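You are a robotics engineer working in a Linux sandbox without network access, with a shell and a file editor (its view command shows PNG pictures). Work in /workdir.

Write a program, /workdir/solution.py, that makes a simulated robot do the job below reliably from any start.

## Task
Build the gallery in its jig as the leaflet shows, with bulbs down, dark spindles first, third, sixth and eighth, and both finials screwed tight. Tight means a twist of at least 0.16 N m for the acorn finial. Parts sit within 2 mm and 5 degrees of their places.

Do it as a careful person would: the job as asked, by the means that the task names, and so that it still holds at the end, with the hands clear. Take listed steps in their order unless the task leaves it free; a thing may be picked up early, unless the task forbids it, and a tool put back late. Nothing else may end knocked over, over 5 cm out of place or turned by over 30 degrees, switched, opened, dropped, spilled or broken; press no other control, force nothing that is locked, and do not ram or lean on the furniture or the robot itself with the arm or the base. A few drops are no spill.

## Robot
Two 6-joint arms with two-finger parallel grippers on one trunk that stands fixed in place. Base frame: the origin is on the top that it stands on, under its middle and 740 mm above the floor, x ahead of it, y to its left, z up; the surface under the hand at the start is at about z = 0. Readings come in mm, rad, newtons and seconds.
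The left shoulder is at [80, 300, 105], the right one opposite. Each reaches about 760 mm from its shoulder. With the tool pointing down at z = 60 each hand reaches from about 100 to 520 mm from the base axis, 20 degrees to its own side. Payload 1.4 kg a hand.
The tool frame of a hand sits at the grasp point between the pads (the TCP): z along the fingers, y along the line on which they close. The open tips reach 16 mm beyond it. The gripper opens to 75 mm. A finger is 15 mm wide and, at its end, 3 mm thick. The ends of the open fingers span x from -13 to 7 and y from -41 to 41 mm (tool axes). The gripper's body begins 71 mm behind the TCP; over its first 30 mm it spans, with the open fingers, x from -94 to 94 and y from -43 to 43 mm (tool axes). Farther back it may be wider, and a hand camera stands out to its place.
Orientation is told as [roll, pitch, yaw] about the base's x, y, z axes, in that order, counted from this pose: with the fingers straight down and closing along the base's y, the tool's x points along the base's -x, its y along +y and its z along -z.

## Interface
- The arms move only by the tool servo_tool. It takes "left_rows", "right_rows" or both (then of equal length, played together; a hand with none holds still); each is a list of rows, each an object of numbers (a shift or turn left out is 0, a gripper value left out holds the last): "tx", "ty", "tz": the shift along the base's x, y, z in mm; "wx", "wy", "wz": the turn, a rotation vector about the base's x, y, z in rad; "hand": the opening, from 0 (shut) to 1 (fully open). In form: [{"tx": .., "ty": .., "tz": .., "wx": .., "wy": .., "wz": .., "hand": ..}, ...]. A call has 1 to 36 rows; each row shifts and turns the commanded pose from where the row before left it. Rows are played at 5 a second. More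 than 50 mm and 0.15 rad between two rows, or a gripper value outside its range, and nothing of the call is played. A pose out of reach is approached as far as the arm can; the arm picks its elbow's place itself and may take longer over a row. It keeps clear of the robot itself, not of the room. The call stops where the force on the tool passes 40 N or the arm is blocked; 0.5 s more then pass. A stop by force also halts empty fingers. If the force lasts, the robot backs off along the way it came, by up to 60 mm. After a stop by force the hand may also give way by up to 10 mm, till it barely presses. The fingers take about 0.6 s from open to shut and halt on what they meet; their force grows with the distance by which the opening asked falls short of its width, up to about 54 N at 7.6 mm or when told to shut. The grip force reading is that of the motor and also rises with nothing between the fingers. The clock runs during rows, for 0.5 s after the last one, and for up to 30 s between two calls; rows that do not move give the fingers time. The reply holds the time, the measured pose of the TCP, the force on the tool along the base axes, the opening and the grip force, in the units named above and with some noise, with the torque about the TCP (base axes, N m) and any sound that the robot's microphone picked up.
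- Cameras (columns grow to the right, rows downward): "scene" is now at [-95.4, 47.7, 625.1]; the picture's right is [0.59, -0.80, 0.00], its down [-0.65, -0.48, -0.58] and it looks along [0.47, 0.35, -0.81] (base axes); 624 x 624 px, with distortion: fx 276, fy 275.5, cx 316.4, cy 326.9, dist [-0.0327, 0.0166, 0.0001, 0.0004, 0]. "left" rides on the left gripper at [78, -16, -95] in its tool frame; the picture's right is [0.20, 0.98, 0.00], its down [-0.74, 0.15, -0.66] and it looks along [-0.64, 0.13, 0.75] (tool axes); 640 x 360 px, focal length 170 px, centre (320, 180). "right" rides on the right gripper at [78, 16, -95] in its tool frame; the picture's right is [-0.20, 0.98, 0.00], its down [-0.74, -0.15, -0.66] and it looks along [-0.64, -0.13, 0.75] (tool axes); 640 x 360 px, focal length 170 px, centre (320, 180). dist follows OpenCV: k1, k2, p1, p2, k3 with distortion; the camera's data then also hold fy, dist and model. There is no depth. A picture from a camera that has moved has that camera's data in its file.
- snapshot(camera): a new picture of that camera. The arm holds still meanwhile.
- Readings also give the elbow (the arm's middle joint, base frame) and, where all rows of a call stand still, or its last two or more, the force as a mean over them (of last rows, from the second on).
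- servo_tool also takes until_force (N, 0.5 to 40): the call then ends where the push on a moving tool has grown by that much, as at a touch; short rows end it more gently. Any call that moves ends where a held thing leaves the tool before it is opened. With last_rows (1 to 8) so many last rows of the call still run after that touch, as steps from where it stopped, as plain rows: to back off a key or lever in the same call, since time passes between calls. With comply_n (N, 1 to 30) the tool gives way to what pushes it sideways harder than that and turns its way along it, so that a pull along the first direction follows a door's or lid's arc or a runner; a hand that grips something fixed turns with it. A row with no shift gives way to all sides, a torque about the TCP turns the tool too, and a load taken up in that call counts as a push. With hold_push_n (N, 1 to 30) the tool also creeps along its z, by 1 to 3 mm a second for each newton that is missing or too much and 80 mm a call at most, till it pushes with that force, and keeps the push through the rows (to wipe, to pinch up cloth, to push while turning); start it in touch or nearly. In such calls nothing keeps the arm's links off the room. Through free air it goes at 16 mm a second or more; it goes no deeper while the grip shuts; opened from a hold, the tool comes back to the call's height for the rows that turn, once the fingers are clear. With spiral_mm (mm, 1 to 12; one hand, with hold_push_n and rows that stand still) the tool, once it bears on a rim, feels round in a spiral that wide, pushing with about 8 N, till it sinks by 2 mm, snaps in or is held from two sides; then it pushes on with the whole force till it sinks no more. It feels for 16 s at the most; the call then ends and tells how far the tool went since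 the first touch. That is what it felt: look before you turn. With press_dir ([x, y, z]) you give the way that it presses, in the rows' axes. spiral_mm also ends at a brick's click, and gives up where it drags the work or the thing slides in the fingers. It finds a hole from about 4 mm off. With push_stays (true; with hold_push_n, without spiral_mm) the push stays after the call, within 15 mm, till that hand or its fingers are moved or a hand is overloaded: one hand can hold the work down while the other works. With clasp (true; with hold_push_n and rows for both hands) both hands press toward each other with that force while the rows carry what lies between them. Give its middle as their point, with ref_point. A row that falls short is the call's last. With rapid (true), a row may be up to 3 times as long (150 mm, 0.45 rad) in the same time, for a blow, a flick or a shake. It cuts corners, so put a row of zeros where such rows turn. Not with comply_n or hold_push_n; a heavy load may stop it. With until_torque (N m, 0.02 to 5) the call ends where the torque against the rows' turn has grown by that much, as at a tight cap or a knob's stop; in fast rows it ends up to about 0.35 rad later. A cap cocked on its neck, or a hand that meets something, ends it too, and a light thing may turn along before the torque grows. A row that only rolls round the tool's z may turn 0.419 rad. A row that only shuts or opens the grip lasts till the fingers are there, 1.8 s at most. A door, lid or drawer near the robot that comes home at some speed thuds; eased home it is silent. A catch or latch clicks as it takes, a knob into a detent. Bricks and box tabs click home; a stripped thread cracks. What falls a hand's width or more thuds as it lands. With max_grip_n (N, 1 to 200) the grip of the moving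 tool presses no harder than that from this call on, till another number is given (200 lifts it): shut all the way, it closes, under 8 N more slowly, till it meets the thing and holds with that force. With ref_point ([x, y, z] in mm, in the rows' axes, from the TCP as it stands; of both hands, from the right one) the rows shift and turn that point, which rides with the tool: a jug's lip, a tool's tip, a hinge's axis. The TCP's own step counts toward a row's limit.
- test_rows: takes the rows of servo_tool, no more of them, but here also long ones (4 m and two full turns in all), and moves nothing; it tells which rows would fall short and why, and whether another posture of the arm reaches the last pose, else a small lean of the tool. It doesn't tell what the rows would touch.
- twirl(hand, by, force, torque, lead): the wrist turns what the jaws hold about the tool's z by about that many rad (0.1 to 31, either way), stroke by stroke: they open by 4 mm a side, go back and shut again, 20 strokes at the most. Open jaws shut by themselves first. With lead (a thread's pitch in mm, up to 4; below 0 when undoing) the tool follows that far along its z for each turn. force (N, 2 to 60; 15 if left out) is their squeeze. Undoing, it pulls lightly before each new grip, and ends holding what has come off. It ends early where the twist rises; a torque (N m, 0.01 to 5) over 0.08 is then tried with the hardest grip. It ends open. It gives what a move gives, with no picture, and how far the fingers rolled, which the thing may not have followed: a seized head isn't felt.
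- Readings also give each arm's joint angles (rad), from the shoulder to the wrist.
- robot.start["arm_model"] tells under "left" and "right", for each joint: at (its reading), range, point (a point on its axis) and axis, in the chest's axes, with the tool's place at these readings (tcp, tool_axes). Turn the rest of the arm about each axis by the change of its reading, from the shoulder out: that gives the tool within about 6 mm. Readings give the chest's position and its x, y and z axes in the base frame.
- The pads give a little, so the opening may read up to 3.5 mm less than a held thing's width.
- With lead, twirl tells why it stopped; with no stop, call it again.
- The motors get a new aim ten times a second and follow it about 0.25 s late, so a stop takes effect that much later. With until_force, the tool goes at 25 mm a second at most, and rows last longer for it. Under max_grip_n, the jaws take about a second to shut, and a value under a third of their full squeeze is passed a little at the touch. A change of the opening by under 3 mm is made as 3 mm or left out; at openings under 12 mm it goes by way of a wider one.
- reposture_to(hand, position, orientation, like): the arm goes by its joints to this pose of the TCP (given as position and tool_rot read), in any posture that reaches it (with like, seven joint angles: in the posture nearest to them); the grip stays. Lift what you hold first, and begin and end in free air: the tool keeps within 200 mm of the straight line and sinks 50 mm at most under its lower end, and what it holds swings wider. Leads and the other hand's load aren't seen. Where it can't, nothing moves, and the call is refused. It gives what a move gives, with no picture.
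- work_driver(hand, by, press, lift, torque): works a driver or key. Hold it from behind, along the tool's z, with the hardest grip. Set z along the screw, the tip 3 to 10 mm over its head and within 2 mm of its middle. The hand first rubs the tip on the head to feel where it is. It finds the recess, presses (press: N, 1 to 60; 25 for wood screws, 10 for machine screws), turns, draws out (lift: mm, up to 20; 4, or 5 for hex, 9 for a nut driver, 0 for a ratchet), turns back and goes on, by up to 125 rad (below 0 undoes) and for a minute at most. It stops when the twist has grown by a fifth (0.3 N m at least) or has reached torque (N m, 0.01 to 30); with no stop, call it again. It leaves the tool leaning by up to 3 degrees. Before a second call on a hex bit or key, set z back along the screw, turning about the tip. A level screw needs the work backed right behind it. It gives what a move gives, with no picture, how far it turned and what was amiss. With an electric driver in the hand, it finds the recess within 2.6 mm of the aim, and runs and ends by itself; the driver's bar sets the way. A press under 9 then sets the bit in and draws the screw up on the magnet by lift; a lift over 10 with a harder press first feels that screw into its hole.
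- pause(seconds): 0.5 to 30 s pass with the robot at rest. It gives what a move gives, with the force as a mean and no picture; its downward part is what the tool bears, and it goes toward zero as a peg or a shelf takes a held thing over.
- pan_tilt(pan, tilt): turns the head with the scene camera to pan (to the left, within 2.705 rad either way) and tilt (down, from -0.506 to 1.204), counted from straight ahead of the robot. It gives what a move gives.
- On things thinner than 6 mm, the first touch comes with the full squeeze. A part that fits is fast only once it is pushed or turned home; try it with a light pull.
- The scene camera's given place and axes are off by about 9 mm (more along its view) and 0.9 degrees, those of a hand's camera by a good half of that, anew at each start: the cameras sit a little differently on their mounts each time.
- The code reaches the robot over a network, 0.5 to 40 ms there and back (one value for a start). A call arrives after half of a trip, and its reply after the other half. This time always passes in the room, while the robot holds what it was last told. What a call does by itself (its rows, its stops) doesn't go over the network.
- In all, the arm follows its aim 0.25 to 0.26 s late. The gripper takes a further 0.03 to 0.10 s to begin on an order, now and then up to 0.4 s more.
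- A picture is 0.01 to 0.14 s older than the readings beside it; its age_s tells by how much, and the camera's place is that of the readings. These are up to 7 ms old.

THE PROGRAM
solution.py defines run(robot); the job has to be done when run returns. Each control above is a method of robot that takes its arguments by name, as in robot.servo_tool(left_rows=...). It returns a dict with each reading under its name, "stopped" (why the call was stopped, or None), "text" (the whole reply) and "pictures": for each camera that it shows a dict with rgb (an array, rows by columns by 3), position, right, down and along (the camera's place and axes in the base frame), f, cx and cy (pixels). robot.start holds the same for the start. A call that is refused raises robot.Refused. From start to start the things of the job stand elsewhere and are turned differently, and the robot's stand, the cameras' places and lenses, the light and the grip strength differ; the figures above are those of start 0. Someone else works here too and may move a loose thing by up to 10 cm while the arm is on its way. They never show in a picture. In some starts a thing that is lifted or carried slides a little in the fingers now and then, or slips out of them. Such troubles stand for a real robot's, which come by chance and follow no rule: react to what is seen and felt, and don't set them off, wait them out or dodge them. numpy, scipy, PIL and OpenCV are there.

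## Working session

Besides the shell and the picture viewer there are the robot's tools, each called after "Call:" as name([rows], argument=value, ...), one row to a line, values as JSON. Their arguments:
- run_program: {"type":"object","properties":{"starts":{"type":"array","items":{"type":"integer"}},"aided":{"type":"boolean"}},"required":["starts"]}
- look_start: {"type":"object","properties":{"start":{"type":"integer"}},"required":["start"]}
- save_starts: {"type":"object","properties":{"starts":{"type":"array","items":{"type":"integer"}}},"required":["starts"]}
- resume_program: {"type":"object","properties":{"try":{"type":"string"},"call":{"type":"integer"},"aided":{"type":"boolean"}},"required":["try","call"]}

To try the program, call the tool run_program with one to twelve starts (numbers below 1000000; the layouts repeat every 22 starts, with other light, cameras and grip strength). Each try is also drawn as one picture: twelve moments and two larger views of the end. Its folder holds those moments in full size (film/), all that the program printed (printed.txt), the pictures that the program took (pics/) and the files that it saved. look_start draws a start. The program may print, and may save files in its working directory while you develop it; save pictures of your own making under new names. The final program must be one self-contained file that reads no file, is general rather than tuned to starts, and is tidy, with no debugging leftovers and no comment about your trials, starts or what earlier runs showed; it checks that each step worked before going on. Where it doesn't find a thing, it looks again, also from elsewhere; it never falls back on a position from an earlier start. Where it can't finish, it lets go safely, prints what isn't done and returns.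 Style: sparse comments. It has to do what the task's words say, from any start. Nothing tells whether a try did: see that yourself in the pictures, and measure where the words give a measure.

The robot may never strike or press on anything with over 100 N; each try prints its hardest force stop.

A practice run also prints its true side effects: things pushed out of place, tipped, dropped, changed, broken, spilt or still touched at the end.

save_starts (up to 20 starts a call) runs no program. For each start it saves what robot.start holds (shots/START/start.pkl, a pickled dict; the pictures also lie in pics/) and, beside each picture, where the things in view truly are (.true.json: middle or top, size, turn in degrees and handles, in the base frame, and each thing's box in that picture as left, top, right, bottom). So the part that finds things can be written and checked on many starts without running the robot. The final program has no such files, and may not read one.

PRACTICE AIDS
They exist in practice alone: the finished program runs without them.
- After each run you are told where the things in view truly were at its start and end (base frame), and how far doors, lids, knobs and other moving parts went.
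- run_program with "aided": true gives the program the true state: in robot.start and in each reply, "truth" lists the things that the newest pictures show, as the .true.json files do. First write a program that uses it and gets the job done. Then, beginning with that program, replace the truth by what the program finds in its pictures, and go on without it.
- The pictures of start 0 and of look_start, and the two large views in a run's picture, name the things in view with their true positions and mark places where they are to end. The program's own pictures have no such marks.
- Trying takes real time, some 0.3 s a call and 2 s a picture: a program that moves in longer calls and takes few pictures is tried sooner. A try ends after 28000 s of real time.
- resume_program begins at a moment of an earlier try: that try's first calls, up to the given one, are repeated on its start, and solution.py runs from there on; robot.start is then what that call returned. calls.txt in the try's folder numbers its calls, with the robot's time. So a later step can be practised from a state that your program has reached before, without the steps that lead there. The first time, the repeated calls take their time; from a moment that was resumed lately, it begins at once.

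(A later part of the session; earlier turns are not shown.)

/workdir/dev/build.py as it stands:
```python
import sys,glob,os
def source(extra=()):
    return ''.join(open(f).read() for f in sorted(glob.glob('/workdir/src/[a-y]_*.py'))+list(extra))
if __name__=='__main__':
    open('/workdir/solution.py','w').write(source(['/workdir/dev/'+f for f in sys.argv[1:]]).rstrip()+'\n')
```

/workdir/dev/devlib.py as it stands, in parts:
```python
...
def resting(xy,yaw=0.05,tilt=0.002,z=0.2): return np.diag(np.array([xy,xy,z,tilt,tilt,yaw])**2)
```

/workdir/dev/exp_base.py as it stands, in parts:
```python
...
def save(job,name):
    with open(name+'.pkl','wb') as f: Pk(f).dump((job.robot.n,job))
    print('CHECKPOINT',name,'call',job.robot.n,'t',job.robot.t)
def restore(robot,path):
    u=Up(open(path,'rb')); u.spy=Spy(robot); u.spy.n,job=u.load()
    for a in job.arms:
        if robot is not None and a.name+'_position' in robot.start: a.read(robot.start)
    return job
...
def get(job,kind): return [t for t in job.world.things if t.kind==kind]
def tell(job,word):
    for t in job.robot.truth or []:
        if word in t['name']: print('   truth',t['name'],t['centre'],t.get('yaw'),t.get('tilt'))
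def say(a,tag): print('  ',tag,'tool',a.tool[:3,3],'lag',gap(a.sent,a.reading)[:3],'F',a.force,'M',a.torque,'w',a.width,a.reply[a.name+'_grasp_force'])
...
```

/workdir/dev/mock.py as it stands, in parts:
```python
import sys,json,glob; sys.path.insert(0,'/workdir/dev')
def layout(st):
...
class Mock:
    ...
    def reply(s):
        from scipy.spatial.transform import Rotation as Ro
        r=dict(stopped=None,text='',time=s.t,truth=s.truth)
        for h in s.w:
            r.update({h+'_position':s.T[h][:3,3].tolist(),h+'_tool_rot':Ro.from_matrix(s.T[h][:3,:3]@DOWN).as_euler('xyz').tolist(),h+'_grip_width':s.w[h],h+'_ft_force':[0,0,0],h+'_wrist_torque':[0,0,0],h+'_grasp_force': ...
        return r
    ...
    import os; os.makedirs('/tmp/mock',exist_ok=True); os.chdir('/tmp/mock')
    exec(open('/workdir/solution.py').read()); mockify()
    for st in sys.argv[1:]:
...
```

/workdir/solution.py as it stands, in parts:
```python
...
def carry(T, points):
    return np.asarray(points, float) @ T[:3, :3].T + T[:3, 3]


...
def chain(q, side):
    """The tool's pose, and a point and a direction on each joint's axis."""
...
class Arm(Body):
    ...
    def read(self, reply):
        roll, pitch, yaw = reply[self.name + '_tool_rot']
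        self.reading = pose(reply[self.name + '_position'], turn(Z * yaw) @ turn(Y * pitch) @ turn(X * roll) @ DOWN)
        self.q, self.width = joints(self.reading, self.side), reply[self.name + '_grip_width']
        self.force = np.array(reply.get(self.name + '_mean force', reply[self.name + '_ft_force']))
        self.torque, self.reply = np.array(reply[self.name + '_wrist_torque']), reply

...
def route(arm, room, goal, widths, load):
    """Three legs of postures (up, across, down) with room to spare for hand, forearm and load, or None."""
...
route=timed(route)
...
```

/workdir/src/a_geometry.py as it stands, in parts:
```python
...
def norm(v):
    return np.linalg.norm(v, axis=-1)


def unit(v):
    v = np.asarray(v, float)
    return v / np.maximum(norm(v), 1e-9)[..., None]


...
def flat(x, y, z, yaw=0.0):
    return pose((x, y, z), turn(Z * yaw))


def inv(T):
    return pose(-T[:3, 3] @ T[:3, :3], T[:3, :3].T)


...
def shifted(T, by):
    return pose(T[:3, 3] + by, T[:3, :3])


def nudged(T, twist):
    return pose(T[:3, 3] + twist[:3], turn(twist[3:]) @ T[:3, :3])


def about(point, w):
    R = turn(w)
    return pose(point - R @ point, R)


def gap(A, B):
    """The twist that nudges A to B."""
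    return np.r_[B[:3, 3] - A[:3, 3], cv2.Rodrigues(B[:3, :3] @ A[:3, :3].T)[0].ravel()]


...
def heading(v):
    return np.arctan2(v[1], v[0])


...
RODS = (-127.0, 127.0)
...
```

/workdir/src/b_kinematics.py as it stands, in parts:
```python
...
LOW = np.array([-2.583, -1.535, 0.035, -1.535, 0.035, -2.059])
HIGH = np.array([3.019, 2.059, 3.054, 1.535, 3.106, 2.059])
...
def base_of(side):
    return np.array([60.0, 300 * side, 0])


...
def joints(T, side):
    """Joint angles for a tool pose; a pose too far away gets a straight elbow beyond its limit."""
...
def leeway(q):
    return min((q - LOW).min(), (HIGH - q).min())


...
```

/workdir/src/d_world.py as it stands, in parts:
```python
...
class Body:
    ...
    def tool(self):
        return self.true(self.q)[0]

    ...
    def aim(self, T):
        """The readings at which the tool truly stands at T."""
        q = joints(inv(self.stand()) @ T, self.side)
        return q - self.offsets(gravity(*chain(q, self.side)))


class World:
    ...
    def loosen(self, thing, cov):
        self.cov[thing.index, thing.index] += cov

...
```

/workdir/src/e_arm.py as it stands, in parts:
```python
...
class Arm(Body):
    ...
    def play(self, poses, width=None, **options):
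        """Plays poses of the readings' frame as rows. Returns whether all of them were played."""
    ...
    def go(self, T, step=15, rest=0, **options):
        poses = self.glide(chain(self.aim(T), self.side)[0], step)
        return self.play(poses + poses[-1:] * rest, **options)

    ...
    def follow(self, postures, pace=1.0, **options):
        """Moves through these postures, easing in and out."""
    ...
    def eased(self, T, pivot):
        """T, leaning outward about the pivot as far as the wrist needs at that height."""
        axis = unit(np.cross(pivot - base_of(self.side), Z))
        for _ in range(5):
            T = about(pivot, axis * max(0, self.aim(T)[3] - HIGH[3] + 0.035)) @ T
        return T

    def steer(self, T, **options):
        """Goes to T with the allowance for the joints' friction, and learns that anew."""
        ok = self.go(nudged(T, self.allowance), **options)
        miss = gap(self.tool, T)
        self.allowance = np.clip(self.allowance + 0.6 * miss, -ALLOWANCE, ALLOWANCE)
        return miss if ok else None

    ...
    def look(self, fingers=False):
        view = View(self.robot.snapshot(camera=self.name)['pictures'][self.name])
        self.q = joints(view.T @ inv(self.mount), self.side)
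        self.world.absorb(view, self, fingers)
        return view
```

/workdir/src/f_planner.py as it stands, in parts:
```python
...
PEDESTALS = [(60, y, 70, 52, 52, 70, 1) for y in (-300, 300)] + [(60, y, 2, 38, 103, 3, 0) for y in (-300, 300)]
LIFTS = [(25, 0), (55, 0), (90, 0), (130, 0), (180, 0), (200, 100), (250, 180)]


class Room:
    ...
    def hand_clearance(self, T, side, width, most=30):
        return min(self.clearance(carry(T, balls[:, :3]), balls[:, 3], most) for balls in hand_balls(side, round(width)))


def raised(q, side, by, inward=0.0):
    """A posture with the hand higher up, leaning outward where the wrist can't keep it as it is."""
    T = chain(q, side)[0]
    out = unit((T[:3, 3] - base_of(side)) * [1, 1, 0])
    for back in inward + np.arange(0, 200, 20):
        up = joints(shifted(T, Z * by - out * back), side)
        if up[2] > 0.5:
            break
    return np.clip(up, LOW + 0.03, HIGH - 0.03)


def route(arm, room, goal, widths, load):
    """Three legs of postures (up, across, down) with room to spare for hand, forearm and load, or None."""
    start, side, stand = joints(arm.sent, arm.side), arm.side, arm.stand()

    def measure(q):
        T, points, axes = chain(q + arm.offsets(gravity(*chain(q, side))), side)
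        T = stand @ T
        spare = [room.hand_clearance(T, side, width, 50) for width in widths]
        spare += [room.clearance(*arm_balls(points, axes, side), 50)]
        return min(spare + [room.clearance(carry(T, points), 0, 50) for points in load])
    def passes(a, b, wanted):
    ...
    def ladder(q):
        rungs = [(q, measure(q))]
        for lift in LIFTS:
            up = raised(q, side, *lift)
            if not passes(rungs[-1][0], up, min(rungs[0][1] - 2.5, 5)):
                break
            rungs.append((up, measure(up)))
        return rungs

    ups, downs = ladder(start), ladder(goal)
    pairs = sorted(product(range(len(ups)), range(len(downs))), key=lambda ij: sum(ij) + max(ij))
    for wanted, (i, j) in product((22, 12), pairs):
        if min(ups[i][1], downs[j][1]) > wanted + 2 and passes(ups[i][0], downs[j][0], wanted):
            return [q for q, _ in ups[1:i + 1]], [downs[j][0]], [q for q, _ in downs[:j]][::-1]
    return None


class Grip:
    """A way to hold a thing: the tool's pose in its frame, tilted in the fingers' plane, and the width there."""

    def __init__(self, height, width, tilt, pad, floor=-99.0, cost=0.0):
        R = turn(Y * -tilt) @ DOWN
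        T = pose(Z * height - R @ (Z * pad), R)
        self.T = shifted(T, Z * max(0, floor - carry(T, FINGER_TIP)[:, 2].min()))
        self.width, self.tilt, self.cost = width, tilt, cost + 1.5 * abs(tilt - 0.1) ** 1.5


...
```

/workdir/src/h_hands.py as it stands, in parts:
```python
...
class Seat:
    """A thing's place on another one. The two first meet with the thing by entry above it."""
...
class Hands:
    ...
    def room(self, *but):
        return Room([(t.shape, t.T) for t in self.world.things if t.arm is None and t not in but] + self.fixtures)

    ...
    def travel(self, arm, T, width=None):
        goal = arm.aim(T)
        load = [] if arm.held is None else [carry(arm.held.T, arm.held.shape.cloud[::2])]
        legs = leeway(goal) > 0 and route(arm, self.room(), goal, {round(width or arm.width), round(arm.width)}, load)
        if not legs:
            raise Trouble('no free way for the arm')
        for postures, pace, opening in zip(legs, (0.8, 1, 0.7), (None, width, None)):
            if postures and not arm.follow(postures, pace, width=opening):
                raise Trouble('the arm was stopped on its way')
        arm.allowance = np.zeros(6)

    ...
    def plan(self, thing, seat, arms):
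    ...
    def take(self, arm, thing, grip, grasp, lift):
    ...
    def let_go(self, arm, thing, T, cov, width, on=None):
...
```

```bash
cd /workdir; grep -h "attempt\|stopped\|heard\|PLAN\|reach" runs/012_start13/printed.txt | cut -c1-170; echo; grep -h "attempt\|stopped\|heard\|PLAN\|reach" runs/012_start3/printed.txt | cut -c1-170; grep -B14 -A6 "stopped" runs/012_start13/printed.txt | cut -c1-200
```

```text
PLAN foot rail 3.95 tilt 0 0.0s
   attempt 0 1 [0. 0. 0.] [-0.09  0.36  1.85  5.02  2.26 -1.06] [-0.31 -0.85 -2.99] [0.4 1.1 3. ]
PLAN spindle 2.23 tilt 10 0.1s
   attempt 0 1 [0. 0. 0.] [-0.27 -0.25  2.08  2.69  0.04 -1.41] [ 0.21 -0.55 -2.27] [ 1.6 -1.7  8.5]
   attempt 1 0 [0. 0. 0.] [-0.16  0.33  1.87  0.84 -0.74  3.01] [ 0.32  0.39 -4.09] [ 2.5 -0.6  1.4]
PLAN spindle 2.07 tilt 20 0.1s
   attempt 0 4 [0. 0. 0.] [-0.46  1.13  1.88 -2.33  1.96  3.77] [-0.26 -0.24 -1.52] [1.2 0.5 6.8]
   attempt 1 1 [0. 0. 0.] [ 0.62  0.24  2.03  0.26 -3.4   1.59] [-0.62  0.86 -3.84] [ 1.1 -1.9  2.2]
PLAN spindle 2.07 tilt 10 0.1s
   attempt 0 1 [0. 0. 0.] [ 0.03  0.4   2.3  -1.2   0.31 -0.87] [-0.17 -0.57 -3.43] [0.1 0.2 2.3]
PLAN spindle 2.07 tilt 10 0.1s
   attempt 0 0 [0. 0. 0.] [0.19 0.46 1.74 2.52 2.07 1.17] [-0.51 -0.22 -3.35] [ 1.6 -0.4  1.3]
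PLAN spindle 2.10 tilt 10 0.1s
   attempt 0 3 [0. 0. 0.] [ 0.08 -0.21  1.76 -2.22 -2.29  0.43] [-0.38 -0.74 -4.58] [0.9 0.2 2.7]
PLAN spindle 2.08 tilt 10 0.1s
   attempt 0 1 [0. 0. 0.] [-0.37  0.32  2.58  2.83  3.69 -3.86] [ 0.16 -0.34 -3.33] [-0.4 -0.1  1.2]
PLAN spindle 2.13 tilt 10 0.1s
   attempt 0 4 [0. 0. 0.] [ 0.37 -0.09  1.81 -3.51 -0.55 -0.82] [-0.91  0.84 -3.3 ] [ 1.4 -0.6  2.1]
PLAN spindle 2.46 tilt 20 0.2s
   attempt 0 0 [0. 0. 0.] [ 0.09 -0.54  3.6  -0.15  2.83 -0.68] [-0.5  -0.25 -3.81] [1.2 0.8 0.7]
PLAN post 2.40 tilt 20 0.1s
   attempt 0 0 [0. 0. 0.] [ 0.    0.4   2.14  4.44 -3.65 -4.12] [ 1.02  0.86 -3.26] [ 2.6 -1.3  2.6]
  [252] stopped: stopped in row 6 (left hand): the force on the tool passed its limit at 44 N (the readings are from after the stop); the commanded pose is now the measur
PLAN post 2.21 tilt 20 0.1s
   attempt 0 3 [0. 0. 0.] [-0.15 -0.05  1.87 -8.52 -1.09  1.53] [-0.2  -0.43 -4.24] [ 0.6  0.7 -0.9]
PLAN top rail 3.42 tilt 10 0.0s
   attempt 0 4 [0. 0. 0.] [-0.45  0.66  0.78 -8.95  1.45  8.21] [-0.08  0.73 -3.5 ] [ 3.  -0.7  1.4]

PLAN foot rail 3.87 tilt 0 0.0s
   attempt 0 0 [0. 0. 0.] [0.02 0.6  2.18 5.6  2.41 1.51] [ 0.17  0.68 -3.18] [-0.5 -0.2  2. ]
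PLAN spindle 2.31 tilt 20 0.1s
   attempt 0 2 [0. 0. 0.] [0.21 0.36 1.74 2.83 0.29 0.08] [ 0.38 -0.36 -2.44] [ 1.  -0.2  1.2]
   attempt 1 4 [0. 0. 0.] [-0.7   0.3   1.02 -0.55  2.31 -2.26] [ 0.49 -0.1  -2.2 ] [ 0.6 -0.1  5.3]
   attempt 2 1 [ 0.07 -0.77  0.  ] [-0.51 -0.84  1.96 -1.34  0.02  2.07] [ 0.71 -0.23 -2.35] [-0.6 -2.1 10. ]
   attempt 3 4 [0.58 0.76 0.  ] [-0.21  0.01  1.96 -0.78  1.72 -5.39] [ 0.53  0.15 -2.93] [-0.6  0.5  1. ]
PLAN spindle 2.22 tilt 20 0.1s
   attempt 0 1 [0. 0. 0.] [ 0.01 -0.61  1.91  0.23  1.98 -4.3 ] [ 0.6   0.92 -4.15] [ 1.  -1.4  2.5]
PLAN spindle 2.16 tilt 10 0.1s
   attempt 0 1 [0. 0. 0.] [ 0.29 -0.1   1.91 -0.58  0.85 -2.77] [ 0.38 -0.46 -3.77] [2.4 1.4 2.2]
PLAN spindle 2.21 tilt 20 0.1s
   attempt 0 0 [0. 0. 0.] [-0.23 -0.62  1.55 -0.92 -0.11 -3.97] [ 0.95 -0.21 -3.14] [0.  0.7 0.5]
PLAN spindle 2.21 tilt 10 0.1s
   attempt 0 0 [0. 0. 0.] [ 0.19  0.03  2.86 -2.94  1.46 -1.79] [ 0.05 -0.32 -4.67] [1.7 2.1 0.5]
PLAN spindle 2.26 tilt 10 0.1s
   attempt 0 0 [0. 0. 0.] [-0.1  -0.53  2.36  1.7   0.93 -5.83] [ 0.25  0.36 -3.72] [0.  0.2 1.2]
PLAN spindle 2.29 tilt 10 0.1s
   attempt 0 1 [0. 0. 0.] [-0.41 -0.32  1.49 -2.22  0.37  3.13] [-0.4  -0.09 -3.19] [2.  0.2 1. ]
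PLAN spindle 2.57 tilt 20 0.2s
   attempt 0 0 [0. 0. 0.] [ 0.5  -0.19  1.53 -2.81  2.64  1.79] [ 0.45  0.12 -2.36] [0.1 0.7 9.5]
   attempt 1 0 [0. 0. 0.] [-0.05 -0.36  2.62 -0.48  2.02  2.55] [-0.26 -0.53 -3.45] [1.7 1.1 2.1]
PLAN post 2.78 tilt 20 0.1s
   attempt 0 2 [0. 0. 0.] [ 0.53  0.09  2.22  0.38 -0.87 -1.03] [-0.1  -0.04 -3.93] [ 1.4 -0.1  1.5]
PLAN post 2.34 tilt 20 0.1s
   attempt 0 1 [0. 0. 0.] [ 0.03  0.01  2.37 -1.86  2.76  0.73] [-0.44 -0.03 -4.15] [1.9 1.1 2.2]
PLAN top rail 3.86 tilt 0 0.0s
   attempt 0 1 [0. 0. 0.] [ 0.38 -0.4   2.13  0.25 -0.58  1.44] [ 0.25  0.42 -3.4 ] [ 2.  -0.3 -0.1]
look 51 [228] t261 [ 0.4 -0.2 -0.2  0.6  0.2 -1. ] ji91 fo86 to97 po83 po92 *sp91 sp93 sp85 sp90 sp83 sp86 sp75 fi88 fi100 bo82 [-0.  -0.  -0.1  0.1 -1.4 -0. ]
   attempt 0 0 [0. 0. 0.] [ 0.09 -0.54  3.6  -0.15  2.83 -0.68] [-0.5  -0.25 -3.81] [1.2 0.8 0.7]
   home tool [315.59 430.47 107.66] lag [-0.27 -0.23  2.06] F [ 0.  -0.3 -0.3] M [0.   0.04 0.03] w 12.5 50.8
   miss [-0.64  0.06  0.18]
look 52 [234] t267 [ 0.5 -0.3  0.  -1.8  0.5 -0.1] ji91 fo87 to90 po82 po87 sp90 sp96 sp93 sp88 sp92 sp81 fi88 fi100 st80 bo96 
   off [-0.1   0.02 -0.03 -0.49 -6.08 -0.02]
CHECKPOINT spindles call 234 t 267.1
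PLAN post 2.40 tilt 20 0.1s
look 53 [238] t273 [ 0.6  0.4 -1.4 -2.3 -0.1  1.8] po87 po64 fi92 fi93 bo100 
look 54 [240] t274 [-0.5  0.7 -0.  -0.9 -0.7  1.2] po79 po71 fi92 fi86 bo96 
   taken tool [228.94 752.52  92.57] lag [0.82 1.31 2.46] F [1.6 5.1 2.5] M [ 0.   -0.03 -0.01] w 21.3 50.4
look 55 [247] t285 [ 0.   0.1  0.4 -0.7  0.4  0.7] ji93 fo86 *po78 sp98 sp79 sp82 st97 [-1.2 -0.2 -0.2  1.5  7.  -0.6]
look 56 [249] t287 [ 0.  -0.1  0.3  0.1  0.3 -0.1] ji92 fo76 *po77 sp90 sp82 sp96 st97 [-0.1 -0.   0.2  1.5  2.3 -0.5]
   attempt 0 0 [0. 0. 0.] [ 0.    0.4   2.14  4.44 -3.65 -4.12] [ 1.02  0.86 -3.26] [ 2.6 -1.3  2.6]
  [252] stopped: stopped in row 6 (left hand): the force on the tool passed its limit at 44 N (the readings are from after the stop); the commanded pose is now the measured one
   nearly tool [321.55 203.89 174.63] lag [0. 0. 0.] F [-2.9 -0.9 -2. ] M [-0.1  -0.05  0.03] w 21.6 50.9
[ 7.93 -9.4  68.01]
   home tool [318.17 210.93 108.18] lag [1.27 0.5  3.05] F [-0.2 -2.7  2.4] M [-0.07 -0.03  0.04] w 21.6 51.1
   miss [1.51 0.16 1.13]
look 57 [256] t298 [ 0.2 -0.1 -0.  -0.8 -0.1  0.8] ji92 fo76 po76 sp91 sp78 sp42 sp89 st96 
   off [ 0.16 -0.11  0.03 -0.49 -0.05  0.  ]
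```

```bash
cd /workdir; cat > dev/exp6.py <<'E'
def span(J,a,room,T,grip,width):
    ok=[]
    for az in np.arange(-3.3,3.3,.1):
        H=T@flat(0,0,0,az)@grip; q=a.aim(H)
        if leeway(q)>.03 and room.hand_clearance(H,a.side,width)>1: ok.append(az)
    runs=np.split(np.array(ok),np.nonzero(np.diff(ok)>.15)[0]+1); return max(runs,key=len)
def run(robot):
    J=restore(robot,'/workdir/runs/012_start3/top.pkl'); a=J.arms[0]; foot=get(J,'foot rail')[0]
    t=get(J,'finial')[0]; seat=Seat(foot,RODS[0],96,10)
    cost,a,grip,grasp=J.plan(t,seat,[a]); print('tilt',np.degrees(grip.tilt),cost)
    J.take(a,t,grip,grasp,30); say(a,'taken')
    out=heading(seat.T[:3,3]-base_of(1)); seat.local=seat.local@flat(0,0,0,out-heading(seat.T[:3,0]))
    azs=span(J,a,J.room(),shifted(seat.T,Z*14),inv(t.T),30); print('span',azs[0],azs[-1])
    def over(h,az):
        T=shifted(seat.T,Z*h)@flat(0,0,0,az); return a.eased(T@inv(t.T),T[:3,3])
    def st(tag): print('  ',tag,'miss',gap(seat.T,t.place)[:3],'lag',gap(a.sent,a.reading)*[1,1,1,1e3,1e3,1e3],'F',a.force,'M',a.torque,'w',a.width)
    az=azs[-1]; J.travel(a,over(22,az)); J.look(a); a.steer(over(14.5,az)); J.look(a)
    for k in range(3): a.steer(over(12,az)); st('hover')
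    for h in (10,8,6,4): a.go(nudged(over(h,az),a.allowance)); st('down %d'%h)
    J.look(a); tell(J,'finial'); save(J,'on')
    h=max(gap(seat.T,t.place)[2]-1.5,4)
    while az>azs[0]+.25:
        az-=.3; a.go(over(h,az),step=20); st('turn %.1f'%az)
    J.look(a); tell(J,'finial')
    z=gap(seat.T,t.place)[2]
    for d in (1,2.5,4,0): a.go(over(z+d,az)); st('pull %.1f'%d)
    J.let_go(a,t,t.place,resting(.5,1e-4,.01,1),36); J.look(a); tell(J,'finial'); print(gap(seat.T,t.T)); save(J,'started')
E
python dev/build.py devlib.py exp_base.py exp6.py
```

```text
(no output)
```

Call:
resume_program(try="012_start3", call=316, aided=true)

```text
start 3: the program crashed; ended at 377 s after 14 calls; force stops 0; side effects: gl finial0 is still touched; picture: runs/013_start3/film.png
truly, at the start (base frame, mm): gallery jig middle [235.0, 330.0, 18.0], turned -90.0 degrees; gallery foot rail middle [235.0, 550.0, 62.0], turned 0.0 degrees; gallery top rail middle [235.0, 625.0, 17.0], turned 0.0 degrees; end post middle [106.0, 746.0, 39.0], turned -26.0 degrees; end post middle [205.0, 762.0, 39.0], turned -96.0 degrees; dark spindle middle [148.0, 89.0, 51.0], turned -90.0 degrees; dark spindle middle [203.0, 88.0, 51.0], turned -90.0 degrees; dark spindle middle [258.0, 88.0, 51.0], turned -90.0 degrees; dark spindle middle [313.0, 88.0, 51.0], turned -90.0 degrees; pale spindle middle [147.0, 14.0, 51.0], turned -90.0 degrees; pale spindle middle [202.0, 13.0, 51.0], turned -90.0 degrees; pale spindle middle [257.0, 13.0, 51.0], turned -90.0 degrees; pale spindle middle [312.0, 13.0, 51.0], turned -90.0 degrees; acorn finial middle [349.0, 750.0, 25.0], turned -46.0 degrees; acorn finial middle [388.0, 677.0, 25.0], turned 133.0 degrees; gallery leaflet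 middle [525.0, 330.0, 133.0], turned -90.0 degrees
truly, at the end (base frame, mm): gallery jig middle [235.0, 330.0, 18.0], turned -90.0 degrees; gallery foot rail middle [235.0, 330.0, 79.0], turned 90.0 degrees; gallery top rail middle [235.0, 329.0, 114.0], turned 90.0 degrees; end post middle [235.0, 203.0, 76.0], turned -173.0 degrees; end post middle [235.0, 456.0, 76.0], turned -96.0 degrees; dark spindle middle [235.0, 428.0, 76.0], turned -15.0 degrees; dark spindle middle [235.0, 372.0, 76.0], turned -45.0 degrees; dark spindle middle [235.0, 288.0, 76.0], turned -45.0 degrees; dark spindle middle [235.0, 232.0, 76.0], turned -75.0 degrees; pale spindle middle [235.0, 400.0, 76.0], turned -14.0 degrees; pale spindle middle [235.0, 344.0, 76.0], turned -30.0 degrees; pale spindle middle [235.0, 316.0, 76.0], turned -45.0 degrees; pale spindle middle [235.0, 260.0, 76.0], turned -45.0 degrees; acorn finial middle [-244.0, 542.0, 539.0], turned -111.0 degrees; acorn finial middle [388.0, 677.0, 25.0], turned 133.0 degrees; right gallery parts board middle [247.0, 13.0, 11.0], turned -90.0 degrees
tilt 29.999999999999996 4.306850054497241
look 1 [320] t363 [-0.3  0.3 -0.3  0.9 -0.1  2.3] fi97 fi45 bo76 
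look 2 [323] t365 [-0.1  0.3  0.2  0.7 -2.1  1.3] fi97 fi52 bo73 
   taken tool [343.38 750.52  55.45] lag [ 3.49 -0.84 -0.68] F [-1.1 -0.9 -2.1] M [ 0.01 -0.02  0.04] w 26.0 58.4
span -3.0999999999999996 -0.49999999999999734
Traceback (most recent call last):
  File "solution.py", line 1187, in run
    az=azs[-1]; J.travel(a,over(22,az)); J.look(a); a.steer(over(14.5,az)); J.look(a)
                ~~~~~~~~^^^^^^^^^^^^^^^
  File "solution.py", line 970, in travel
    if postures and not arm.follow(postures, pace, width=opening):
                        ~~~~~~~~~~^^^^^^^^^^^^^^^^^^^^^^^^^^^^^^^
  File "solution.py", line 768, in follow
    return self.play([chain([np.interp(s, rows, angles) for angles in path.T], self.side)[0]
           ~~~~~~~~~^^^^^^^^^^^^^^^^^^^^^^^^^^^^^^^^^^^^^^^^^^^^^^^^^^^^^^^^^^^^^^^^^^^^^^^^
  File "solution.py", line 737, in play
    reply = self.robot.servo_tool(**{self.name + '_rows': rows}, **options)
  File "solution.py", line 1112, in call
    r=f(**k); s.n+=1; s.t=r.get('time',s.t)
Refused: row 1 steps farther than a row can; nothing moved
```

```bash
cd /workdir; cat > dev/dbg1.py <<'E'
import sys; sys.path.insert(0,'/workdir/dev')
exec(open('/workdir/solution.py').read())
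class R: start={}; Refused=Exception
J=restore(R,'/workdir/runs/012_start3/top.pkl'); a=J.arms[0]; foot=get(J,'foot rail')[0]
t=get(J,'finial')[0]; seat=Seat(foot,RODS[0],96,10)
cost,a,grip,grasp=J.plan(t,seat,[a])
a.sent=chain(a.aim(shifted(t.T@grasp,Z*30)),1)[0]; t.T=inv(grasp); t.arm=a; a.held=t
out=heading(seat.T[:3,3]-base_of(1)); seat.local=seat.local@flat(0,0,0,out-heading(seat.T[:3,0]))
azs=span(J,a,J.room(),shifted(seat.T,Z*14),inv(t.T),30); print(azs)
for az in azs[::3]: print(az,a.aim(shifted(seat.T,Z*22)@flat(0,0,0,az)@inv(t.T)))
T=shifted(seat.T,Z*22)@flat(0,0,0,azs[-1]); H=a.eased(T@inv(t.T),T[:3,3]); print(a.aim(H))
for l in route(a,J.room(),a.aim(H),{26},[carry(t.T,t.shape.cloud)]):
    for q in l: print(q,chain(q,1)[0][:3,3])
    print('--')
E
python dev/dbg1.py
```

```text
[-3.1 -3.  -2.9 -2.8 -2.7 -2.6 -2.5 -2.4 -2.3 -2.2 -2.1 -2.  -1.9 -1.8 -1.7 -1.6 -1.5 -1.4 -1.3 -1.2 -1.1 -1.  -0.9 -0.8 -0.7 -0.6 -0.5]
-3.0999999999999996 [ 0.24 -0.28  1.92  1.51  1.01 -1.53]
-2.7999999999999994 [ 0.25 -0.39  1.99  1.36  1.05 -1.17]
-2.499999999999999 [ 0.3  -0.48  2.05  1.24  1.14 -0.81]
-2.199999999999999 [ 0.37 -0.55  2.09  1.15  1.29 -0.45]
-1.8999999999999986 [ 0.46 -0.58  2.11  1.11  1.48 -0.1 ]
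-1.5999999999999983 [ 0.56 -0.57  2.11  1.12  1.68  0.24]
-1.299999999999998 [ 0.64 -0.52  2.07  1.18  1.85  0.59]
-0.9999999999999978 [ 0.7  -0.44  2.02  1.29  1.98  0.96]
-0.6999999999999975 [ 0.73 -0.34  1.95  1.43  2.05  1.32]
[ 0.74 -0.31  1.93  1.5   2.07  1.56]
--
[-2.55  0.31  0.07  1.5   1.13 -2.03] [-229.31  535.76  550.41]
--
[ 0.97 -0.05  0.66  1.5   2.06  1.82] [270.64  66.42 485.81]
[0.74 0.15 0.62 1.5  2.07 1.56] [361.37  79.37 427.05]
[ 0.74 -0.09  1.18  1.5   2.07  1.56] [317.47 119.58 326.68]
[ 0.74 -0.19  1.46  1.5   2.07  1.56] [288.96 145.68 267.98]
[ 0.74 -0.25  1.66  1.5   2.07  1.56] [265.14 167.49 223.29]
[ 0.74 -0.29  1.81  1.5   2.07  1.56] [244.96 185.97 188.76]
[ 0.74 -0.31  1.93  1.5   2.07  1.56] [228.96 200.63 162.42]
--
```

```bash
cd /workdir; python - <<'E'
p='src/f_planner.py'; s=open(p).read()
a=s.index('def raised('); b=s.index('def route(')
s=s[:a]+'''def raised(q, side, by):
    """A posture with the hand higher up: leaning outward and drawn inward as far as wrist and elbow need."""
    T = shifted(chain(q, side)[0], Z * by)
    out = unit((T[:3, 3] - base_of(side)) * [1, 1, 0])
    for _ in range(40):
        up = joints(T, side)
        if up[3] > HIGH[3] - 0.04:
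            T = about(T[:3, 3], np.cross(out, Z) * 0.02) @ T
        elif up[2] < min(q[2], 0.6):
            T = shifted(T, out * -3)
        else:
            break
    return np.clip(up, LOW + 0.02, HIGH - 0.02)


'''+s[b:]
s=s.replace("LIFTS = [(25, 0), (55, 0), (90, 0), (130, 0), (180, 0), (200, 100), (250, 180)]\n","")
s=s.replace('''        for lift in LIFTS:
            up = raised(q, side, *lift)
''','''        for lift in (25, 30, 35, 40, 50, 60):
            up = raised(rungs[-1][0], side, lift)
''')
s=s.replace("    pairs = sorted(","    print([c for q,c in ups],[c for q,c in downs])\n    pairs = sorted(")
open(p,'w').write(s)
E
python dev/build.py devlib.py exp_base.py exp6.py; python dev/dbg1.py | tail -14
```

```text
[np.float64(30.112043924177136), 50, 50, 50, 50, 50, 50] [np.float64(15.90593372999982), np.float64(36.57739364451452), 50, 50, 50, 50, 50]
[-1.    0.74  0.99  0.89  1.55  0.  ] [347.41 746.6   87.23]
[-1.    0.77  0.83  1.03  1.55  0.  ] [347.41 746.6  117.23]
[-1.    0.81  0.61  1.2   1.55  0.  ] [344.16 741.56 152.23]
[-1.01  0.72  0.62  1.2   1.55  0.  ] [340.91 736.51 192.23]
[-1.01  0.62  0.64  1.17  1.55  0.  ] [337.67 731.47 242.23]
[-1.01  0.53  0.62  1.12  1.55  0.  ] [334.42 726.42 302.23]
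--
[ 0.88 -0.58  1.82  1.49  2.23  1.69] [228.96 200.63 252.42]
--
[ 0.82 -0.52  1.88  1.49  2.16  1.64] [228.96 200.63 217.42]
[ 0.78 -0.42  1.92  1.49  2.11  1.6 ] [228.96 200.63 187.42]
[ 0.74 -0.31  1.93  1.5   2.07  1.56] [228.96 200.63 162.42]
--
```

```bash
cd /workdir; python - <<'E'
p='src/f_planner.py'; s=open(p).read()
a=s.index('    print([c for'); b=s.index('class Grip:')
s=s[:a]+'''    pairs = sorted(product(range(len(ups)), range(len(downs))), key=lambda ij: sum(ij) + max(ij))
    for wanted, (i, j) in product((22, 12), pairs):
        (a, spare_a), (b, spare_b) = ups[i], downs[j]
        near, far = sorted((a, b), key=lambda q: norm((chain(q, side)[0][:3, 3] - base_of(side))[:2]))
        drawn_in = np.r_[0.8 * far[0] + 0.2 * near[0], near[1:]]
        for way in ([a, b], [a, drawn_in, b]):
            if min(spare_a, spare_b) > wanted + 2 and all(passes(p, q, wanted) for p, q in zip(way, way[1:])):
                return [[q for q, _ in ups[1:i + 1]], *([q] for q in way[1:]), [q for q, _ in downs[:j]][::-1]]
    return None


'''+s[b:]
s=s.replace('"""Three legs of postures (up, across, down) with','"""Legs of postures (up, across, down) with')
open(p,'w').write(s)
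p='src/h_hands.py'; s=open(p).read()
s=s.replace('''        for postures, pace, opening in zip(legs, (0.8, 1, 0.7), (None, width, None)):
            if postures and not arm.follow(postures, pace, width=opening):
''','''        for k, leg in enumerate(legs):
            if leg and not arm.follow(leg, 1 if 0 < k < len(legs) - 1 else 0.7, width=width if k == 1 else None):
''')
open(p,'w').write(s)
E
python dev/build.py devlib.py exp_base.py exp6.py; python dev/dbg1.py | tail -10
```

```text
-0.9999999999999978 [ 0.7  -0.44  2.02  1.29  1.98  0.96]
-0.6999999999999975 [ 0.73 -0.34  1.95  1.43  2.05  1.32]
[ 0.74 -0.31  1.93  1.5   2.07  1.56]
--
[-0.65 -0.42  1.92  1.49  2.11  1.6 ] [183.   452.62 187.42]
--
[ 0.78 -0.42  1.92  1.49  2.11  1.6 ] [228.96 200.63 187.42]
--
[ 0.74 -0.31  1.93  1.5   2.07  1.56] [228.96 200.63 162.42]
--
```

Call:
resume_program(try="012_start3", call=316, aided=true)

```text
start 3: the program ran to its end; ended at 401 s after 42 calls; force stops 0; side effects: none; picture: runs/014_start3/film.png
truly, at the start (base frame, mm): gallery jig middle [235.0, 330.0, 18.0], turned -90.0 degrees; gallery foot rail middle [235.0, 550.0, 62.0], turned 0.0 degrees; gallery top rail middle [235.0, 625.0, 17.0], turned 0.0 degrees; end post middle [106.0, 746.0, 39.0], turned -26.0 degrees; end post middle [205.0, 762.0, 39.0], turned -96.0 degrees; dark spindle middle [148.0, 89.0, 51.0], turned -90.0 degrees; dark spindle middle [203.0, 88.0, 51.0], turned -90.0 degrees; dark spindle middle [258.0, 88.0, 51.0], turned -90.0 degrees; dark spindle middle [313.0, 88.0, 51.0], turned -90.0 degrees; pale spindle middle [147.0, 14.0, 51.0], turned -90.0 degrees; pale spindle middle [202.0, 13.0, 51.0], turned -90.0 degrees; pale spindle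 middle [257.0, 13.0, 51.0], turned -90.0 degrees; pale spindle middle [312.0, 13.0, 51.0], turned -90.0 degrees; acorn finial middle [349.0, 750.0, 25.0], turned -46.0 degrees; acorn finial middle [388.0, 677.0, 25.0], turned 133.0 degrees; gallery leaflet middle [525.0, 330.0, 133.0], turned -90.0 degrees
truly, at the end (base frame, mm): gallery jig middle [235.0, 330.0, 18.0], turned -90.0 degrees; gallery foot rail middle [235.0, 330.0, 79.0], turned 90.0 degrees; gallery top rail middle [235.0, 330.0, 114.0], turned 90.0 degrees; end post middle [235.0, 203.0, 76.0], turned -172.0 degrees; end post middle [235.0, 457.0, 76.0], turned -96.0 degrees; dark spindle middle [235.0, 428.0, 76.0], turned -15.0 degrees; dark spindle middle [235.0, 372.0, 76.0], turned -44.0 degrees; dark spindle middle [235.0, 288.0, 76.0], turned -44.0 degrees; dark spindle middle [235.0, 232.0, 76.0], turned -75.0 degrees; pale spindle middle [235.0, 400.0, 76.0], turned -14.0 degrees; pale spindle middle [235.0, 344.0, 76.0], turned -30.0 degrees; pale spindle middle [235.0, 316.0, 76.0], turned -45.0 degrees; pale spindle middle [235.0, 260.0, 76.0], turned -44.0 degrees; acorn finial middle [235.0, 203.0, 144.0], turned 164.0 degrees; right gallery parts board middle [247.0, 13.0, 11.0], turned -90.0 degrees; gallery leaflet middle [525.0, 330.0, 133.0], turned -90.0 degrees
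.02 -0.05  0.04] w 26.0
   down 8 miss [-0.31 -0.6   8.33] lag [ 1.47 -1.19  1.63  0.7   8.   -1.55] F [ 2.4 -0.6  1.3] M [ 0.    0.02 -0.01] w 26.0
   down 6 miss [ 0.39 -0.05  6.34] lag [ 2.17 -0.66  1.62  0.77  6.7   2.09] F [ 1.1 -1.8  2.3] M [ 0.11 -0.03  0.07] w 26.0
   down 4 miss [0.29 0.12 5.94] lag [ 2.06 -0.44  3.22 -1.17  6.12 -3.77] F [-0.5 -4.2  9.3] M [0.2  0.07 0.07] w 26.0
look 5 [342] t386 [ 0.1 -0.1  0.2  0.3 -0.8 -1.8] ji76 fo77 to73 po54 po97 sp78 sp62 sp71 sp77 sp77 sp86 sp90 sp100 *fi90 st100 bo24 [ 0.1  0.   0.  -0.7  0.8  0.4]
   truth acorn finial [235.0, 203.0, 144.0] -58.0 0
CHECKPOINT on call 342 t 385.7
   turn -0.8 miss [ 0.75 -0.27  6.4 ] lag [ 1.25 -0.19  1.73  3.16  4.44 10.63] F [-0.5 -2.4  6.1] M [-0.17  0.02  0.06] w 26.0
   turn -1.1 miss [ 0.77 -0.24  6.5 ] lag [ 0.93 -0.3   1.78  2.56 -0.84  7.32] F [-2.5  2.1  4.6] M [-0.14  0.04  0.03] w 26.0
   turn -1.4 miss [ 1.43 -0.28  6.47] lag [ 1.59 -0.35  1.75  0.18  3.57 18.18] F [-0.5 -0.5  3.2] M [-0.23 -0.01  0.08] w 26.0
   turn -1.7 miss [ 1.36 -0.25  6.55] lag [ 1.46 -0.31  1.81  0.02  4.25 19.89] F [-0.4 -1.   4.9] M [-0.27  0.06  0.07] w 26.0
   turn -2.0 miss [ 0.95 -0.54  6.38] lag [ 0.92 -0.57  1.51  1.57  2.35 17.94] F [-1.4  0.1  0.5] M [-0.27 -0.01  0.11] w 26.0
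   turn -2.3 miss [ 1.04 -0.29  6.26] lag [ 1.18 -0.35  1.59  1.53  4.87  9.24] F [-3.6  1.5  2. ] M [-0.12 -0.03  0.08] w 26.0
   turn -2.6 miss [ 1.64 -0.02  6.3 ] lag [ 1.69 -0.08  1.54  3.29  3.77 10.32] F [-3.1  1.   0.2] M [-0.08 -0.06  0.07] w 26.0
   turn -2.9 miss [1.43 0.28 6.34] lag [1.44 0.16 1.58 6.81 2.09 5.26] F [-3.4  0.1 -0.2] M [-0.06 -0.1   0.06] w 26.0
look 6 [351] t395 [-0.9 -0.2 -0.3 -2.3  0.8  3.7] ji98 to73 *fi85 st100 [-0.  -0.  -0.1  0.   2.4 -0. ]
   truth acorn finial [236.0, 203.0, 144.0] 165.0 1
   pull 1.0 miss [0.66 0.07 6.64] lag [ 0.67 -0.05 -0.75  7.29  3.84  6.19] F [-2.4  1.  -2.4] M [-0.18 -0.01  0.02] w 26.0
   pull 2.5 miss [0.72 0.28 7.34] lag [ 0.79  0.14 -1.55  7.32  5.47  3.05] F [-2.2  0.5 -6.2] M [-0.23 -0.01  0.02] w 26.0
   pull 4.0 miss [0.46 1.54 9.14] lag [ 0.5   1.34 -1.24 10.34  3.75  4.06] F [-1.6  0.5 -6.2] M [-0.21  0.    0.05] w 26.0
   pull 0.0 miss [0.77 1.02 6.75] lag [0.82 0.84 0.24 9.36 5.42 2.95] F [ 1.4 -0.9  1.2] M [ 0.12 -0.06  0.03] w 26.0
look 7 [358] t401 [ 0.6 -0.4 -0.2 -0.8  1.5 -2.1] ji100 to80 fi90 st99 
   truth acorn finial [235.0, 203.0, 144.0] 164.0 0
[ 0.12  1.09  6.71 -0.    0.02 -2.9 ]
CHECKPOINT started call 358 t 400.9
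```

```bash
cd /workdir; cat > dev/exp7.py <<'E'
def span(J,a,room,T,grip,width):
    ok=[]
    for az in np.arange(-3.3,3.3,.1):
        H=T@flat(0,0,0,az)@grip; q=a.aim(H)
        if leeway(q)>.03 and room.hand_clearance(H,a.side,width)>1: ok.append(az)
    runs=np.split(np.array(ok),np.nonzero(np.diff(ok)>.15)[0]+1); return max(runs,key=len)
def run(robot):
    J=restore(robot,'/workdir/runs/014_start3/started.pkl'); a=J.arms[0]; foot=get(J,'foot rail')[0]
    t=get(J,'finial')[0]; seat=Seat(foot,RODS[0],96,10); grip=Grip(8,28,0,10,2.5)
    out=heading(seat.T[:3,3]-base_of(1)); seat.local=seat.local@flat(0,0,0,out-heading(seat.T[:3,0]))
    azs=span(J,a,J.room(t),shifted(seat.T,Z*8),grip.T,36); print('span',azs[0],azs[-1])
    def over(h,az):
        T=shifted(seat.T,Z*h)@flat(0,0,0,az); return a.eased(T@grip.T,T[:3,3])
    def st(tag): print('  ',tag,'z',gap(seat.T,a.tool@inv(grip.T))[:3],'lag',gap(a.sent,a.reading)*[1,1,1,1e3,1e3,1e3],'F',a.force,'M',a.torque,'w',a.width)
    J.travel(a,over(40,azs[-1]),38); h=6.3; a.steer(over(h+3,azs[-1])); a.steer(over(h,azs[-1])); J.look(a); st('there')
    for k in range(8):
        a.grip(0,25); st('grip'); z0=gap(seat.T,a.tool@inv(grip.T))[2]
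        poses=[chain(a.aim(over(h-1.5,az)),1)[0] for az in np.arange(azs[-1],azs[0],-.14)]
        ok=a.play(poses,until_torque=.2); st('turned'); print(a.reply['text'][:150])
        a.grip(36); J.world.loosen(t,resting(.2,1e-4,.003,1.5)); J.look(a); tell(J,'finial'); h=gap(seat.T,t.T)[2]; print('h',h)
        save(J,'s%d'%k)
        if not ok: break
        a.go(over(h,azs[-1]/3+azs[0]*2/3),step=30);a.go(over(h,azs[-1]),step=30); a.steer(over(h,azs[-1]))
E
python dev/build.py devlib.py exp_base.py exp7.py
```

```text
(no output)
```

Call:
resume_program(try="014_start3", call=358, aided=true)

```text
start 3: the program ran to its end; ended at 568 s after 62 calls; force stops 0; side effects: gl finial0 is still touched; picture: runs/015_start3/film.png
truly, at the start (base frame, mm): gallery jig middle [235.0, 330.0, 18.0], turned -90.0 degrees; gallery foot rail middle [235.0, 550.0, 62.0], turned 0.0 degrees; gallery top rail middle [235.0, 625.0, 17.0], turned 0.0 degrees; end post middle [106.0, 746.0, 39.0], turned -26.0 degrees; end post middle [205.0, 762.0, 39.0], turned -96.0 degrees; dark spindle middle [148.0, 89.0, 51.0], turned -90.0 degrees; dark spindle middle [203.0, 88.0, 51.0], turned -90.0 degrees; dark spindle middle [258.0, 88.0, 51.0], turned -90.0 degrees; dark spindle middle [313.0, 88.0, 51.0], turned -90.0 degrees; pale spindle middle [147.0, 14.0, 51.0], turned -90.0 degrees; pale spindle middle [202.0, 13.0, 51.0], turned -90.0 degrees; pale spindle middle [257.0, 13.0, 51.0], turned -90.0 degrees; pale spindle middle [312.0, 13.0, 51.0], turned -90.0 degrees; acorn finial middle [349.0, 750.0, 25.0], turned -46.0 degrees; acorn finial middle [388.0, 677.0, 25.0], turned 133.0 degrees; gallery leaflet middle [525.0, 330.0, 133.0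], turned -90.0 degrees
truly, at the end (base frame, mm): gallery jig middle [235.0, 330.0, 18.0], turned -90.0 degrees; gallery foot rail middle [228.0, 330.0, 81.0], turned 90.0 degrees; gallery top rail middle [222.0, 330.0, 116.0], turned 90.0 degrees; end post middle [228.0, 203.0, 78.0], turned -173.0 degrees; end post middle [228.0, 456.0, 78.0], turned -97.0 degrees; dark spindle middle [228.0, 428.0, 78.0], turned -10.0 degrees; dark spindle middle [228.0, 371.0, 78.0], turned -46.0 degrees; dark spindle middle [228.0, 288.0, 78.0], turned -46.0 degrees; dark spindle middle [228.0, 232.0, 78.0], turned -74.0 degrees; pale spindle middle [228.0, 400.0, 78.0], turned -14.0 degrees; pale spindle middle [228.0, 344.0, 78.0], turned -29.0 degrees; pale spindle middle [228.0, 316.0, 78.0], turned -47.0 degrees; pale spindle middle [228.0, 260.0, 78.0], turned -45.0 degrees; acorn finial middle [219.0, 203.0, 140.0], turned 110.0 degrees; right gallery parts board middle [247.0, 13.0, 11.0], turned -90.0 degrees; gallery leaflet middle [525.0, 330.0, 133.0], turned -90.0 degrees
st95 
   truth acorn finial [235.0, 203.0, 141.0] -70.0 0
h 5.674808495661395
CHECKPOINT s3 call 389 t 483.5
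   grip z [-0.28 -1.87  5.14] lag [  2.27  -4.83   2.37  -4.74   8.65 -10.07] F [-0.82  0.04 -0.15] M [-0.05  0.02  0.04] w 26.8
   turned z [2.8  0.71 8.65] lag [  2.53   0.53   4.28  25.98 -15.79   2.91] F [ 2.9 -0.2 -1.8] M [-0.06 -0.17  0.05] w 26.6
time: 502.0
left_position: [236.1, 202.5, 148.2]
left_tool_rot: [-0.018, -0.014, -2.508]
left_ft_force: [2.9, -0.2, -1.8]
left_wrist_torque: [-0.06, -
look 6 [396] t503 [ 0.   0.8 -0.1  0.3  1.7  3.4] ji87 fo82 to88 po89 sp90 fi79 st95 
   truth acorn finial [235.0, 203.0, 140.0] 52.0 0
h 4.8029228798844485
CHECKPOINT s4 call 396 t 503.1
   grip z [ 0.18 -3.3   5.35] lag [  2.22  -6.1    3.31  -6.82   2.74 -15.55] F [ 1.11 -0.23  0.48] M [-0.04  0.03 -0.04] w 27.0
   turned z [3.18 0.45 7.76] lag [  2.94   0.12   4.25  32.53 -10.88   5.33] F [ 1.3  1.6 -2.5] M [-0.11 -0.11  0.04] w 27.2
time: 521.0
left_position: [236.6, 202.1, 147.3]
left_tool_rot: [-0.026, -0.014, -2.505]
left_ft_force: [1.3, 1.6, -2.5]
left_wrist_torque: [-0.11, -0
look 7 [403] t522 [0.1 0.2 0.1 1.2 1.4 0.8] ji88 fo78 to88 po95 sp100 sp90 fi93 st94 
   truth acorn finial [235.0, 203.0, 140.0] 173.0 0
h 3.9615151714716177
CHECKPOINT s5 call 403 t 522.3
   grip z [ 0.05 -3.98  5.44] lag [  2.42  -6.78   4.52  -7.81   4.06 -13.55] F [-1.    0.33  0.33] M [-0.05 -0.09  0.  ] w 26.8
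   turned z [3.69 0.79 8.67] lag [  3.46   0.46   5.99  32.88 -13.12   0.58] F [ 2.4  1.  -2. ] M [-0.06 -0.14  0.06] w 26.4
time: 540.0
left_position: [237.1, 202.4, 148.2]
left_tool_rot: [-0.025, -0.012, -2.51]
left_ft_force: [2.4, 1.0, -2.0]
left_wrist_torque: [-0.06, -0.
look 8 [410] t541 [-0.2  0.6  0.   1.5  1.8  3.3] ji87 fo85 to77 po89 sp80 sp90 sp100 fi92 st95 
   truth acorn finial [235.0, 203.0, 139.0] -69.0 0
h 3.6123759032495855
CHECKPOINT s6 call 410 t 541.4
   grip z [ 0.43 -4.46  4.75] lag [  2.8   -7.38   4.17  -8.88   4.33 -13.61] F [ 1.13 -1.16  1.93] M [0.05 0.09 0.02] w 26.4
   turned z [3.37 0.02 7.96] lag [  3.19  -0.22   5.63  33.73 -12.51   0.15] F [ 2.6 -0.3  1. ] M [-0.12 -0.05  0.06] w 26.4
time: 559.2
left_position: [236.8, 201.6, 147.5]
left_tool_rot: [-0.026, -0.012, -2.511]
left_ft_force: [2.6, -0.3, 1.0]
left_wrist_torque: [-0.12, -0
look 9 [417] t560 [ 0.   0.3 -0.3  0.4  0.3  1.1] ji89 fo87 to89 po84 sp100 sp90 fi92 st94 
   truth acorn finial [235.0, 203.0, 139.0] 110.0 0
h 2.85127813472711
CHECKPOINT s7 call 417 t 560.3
```

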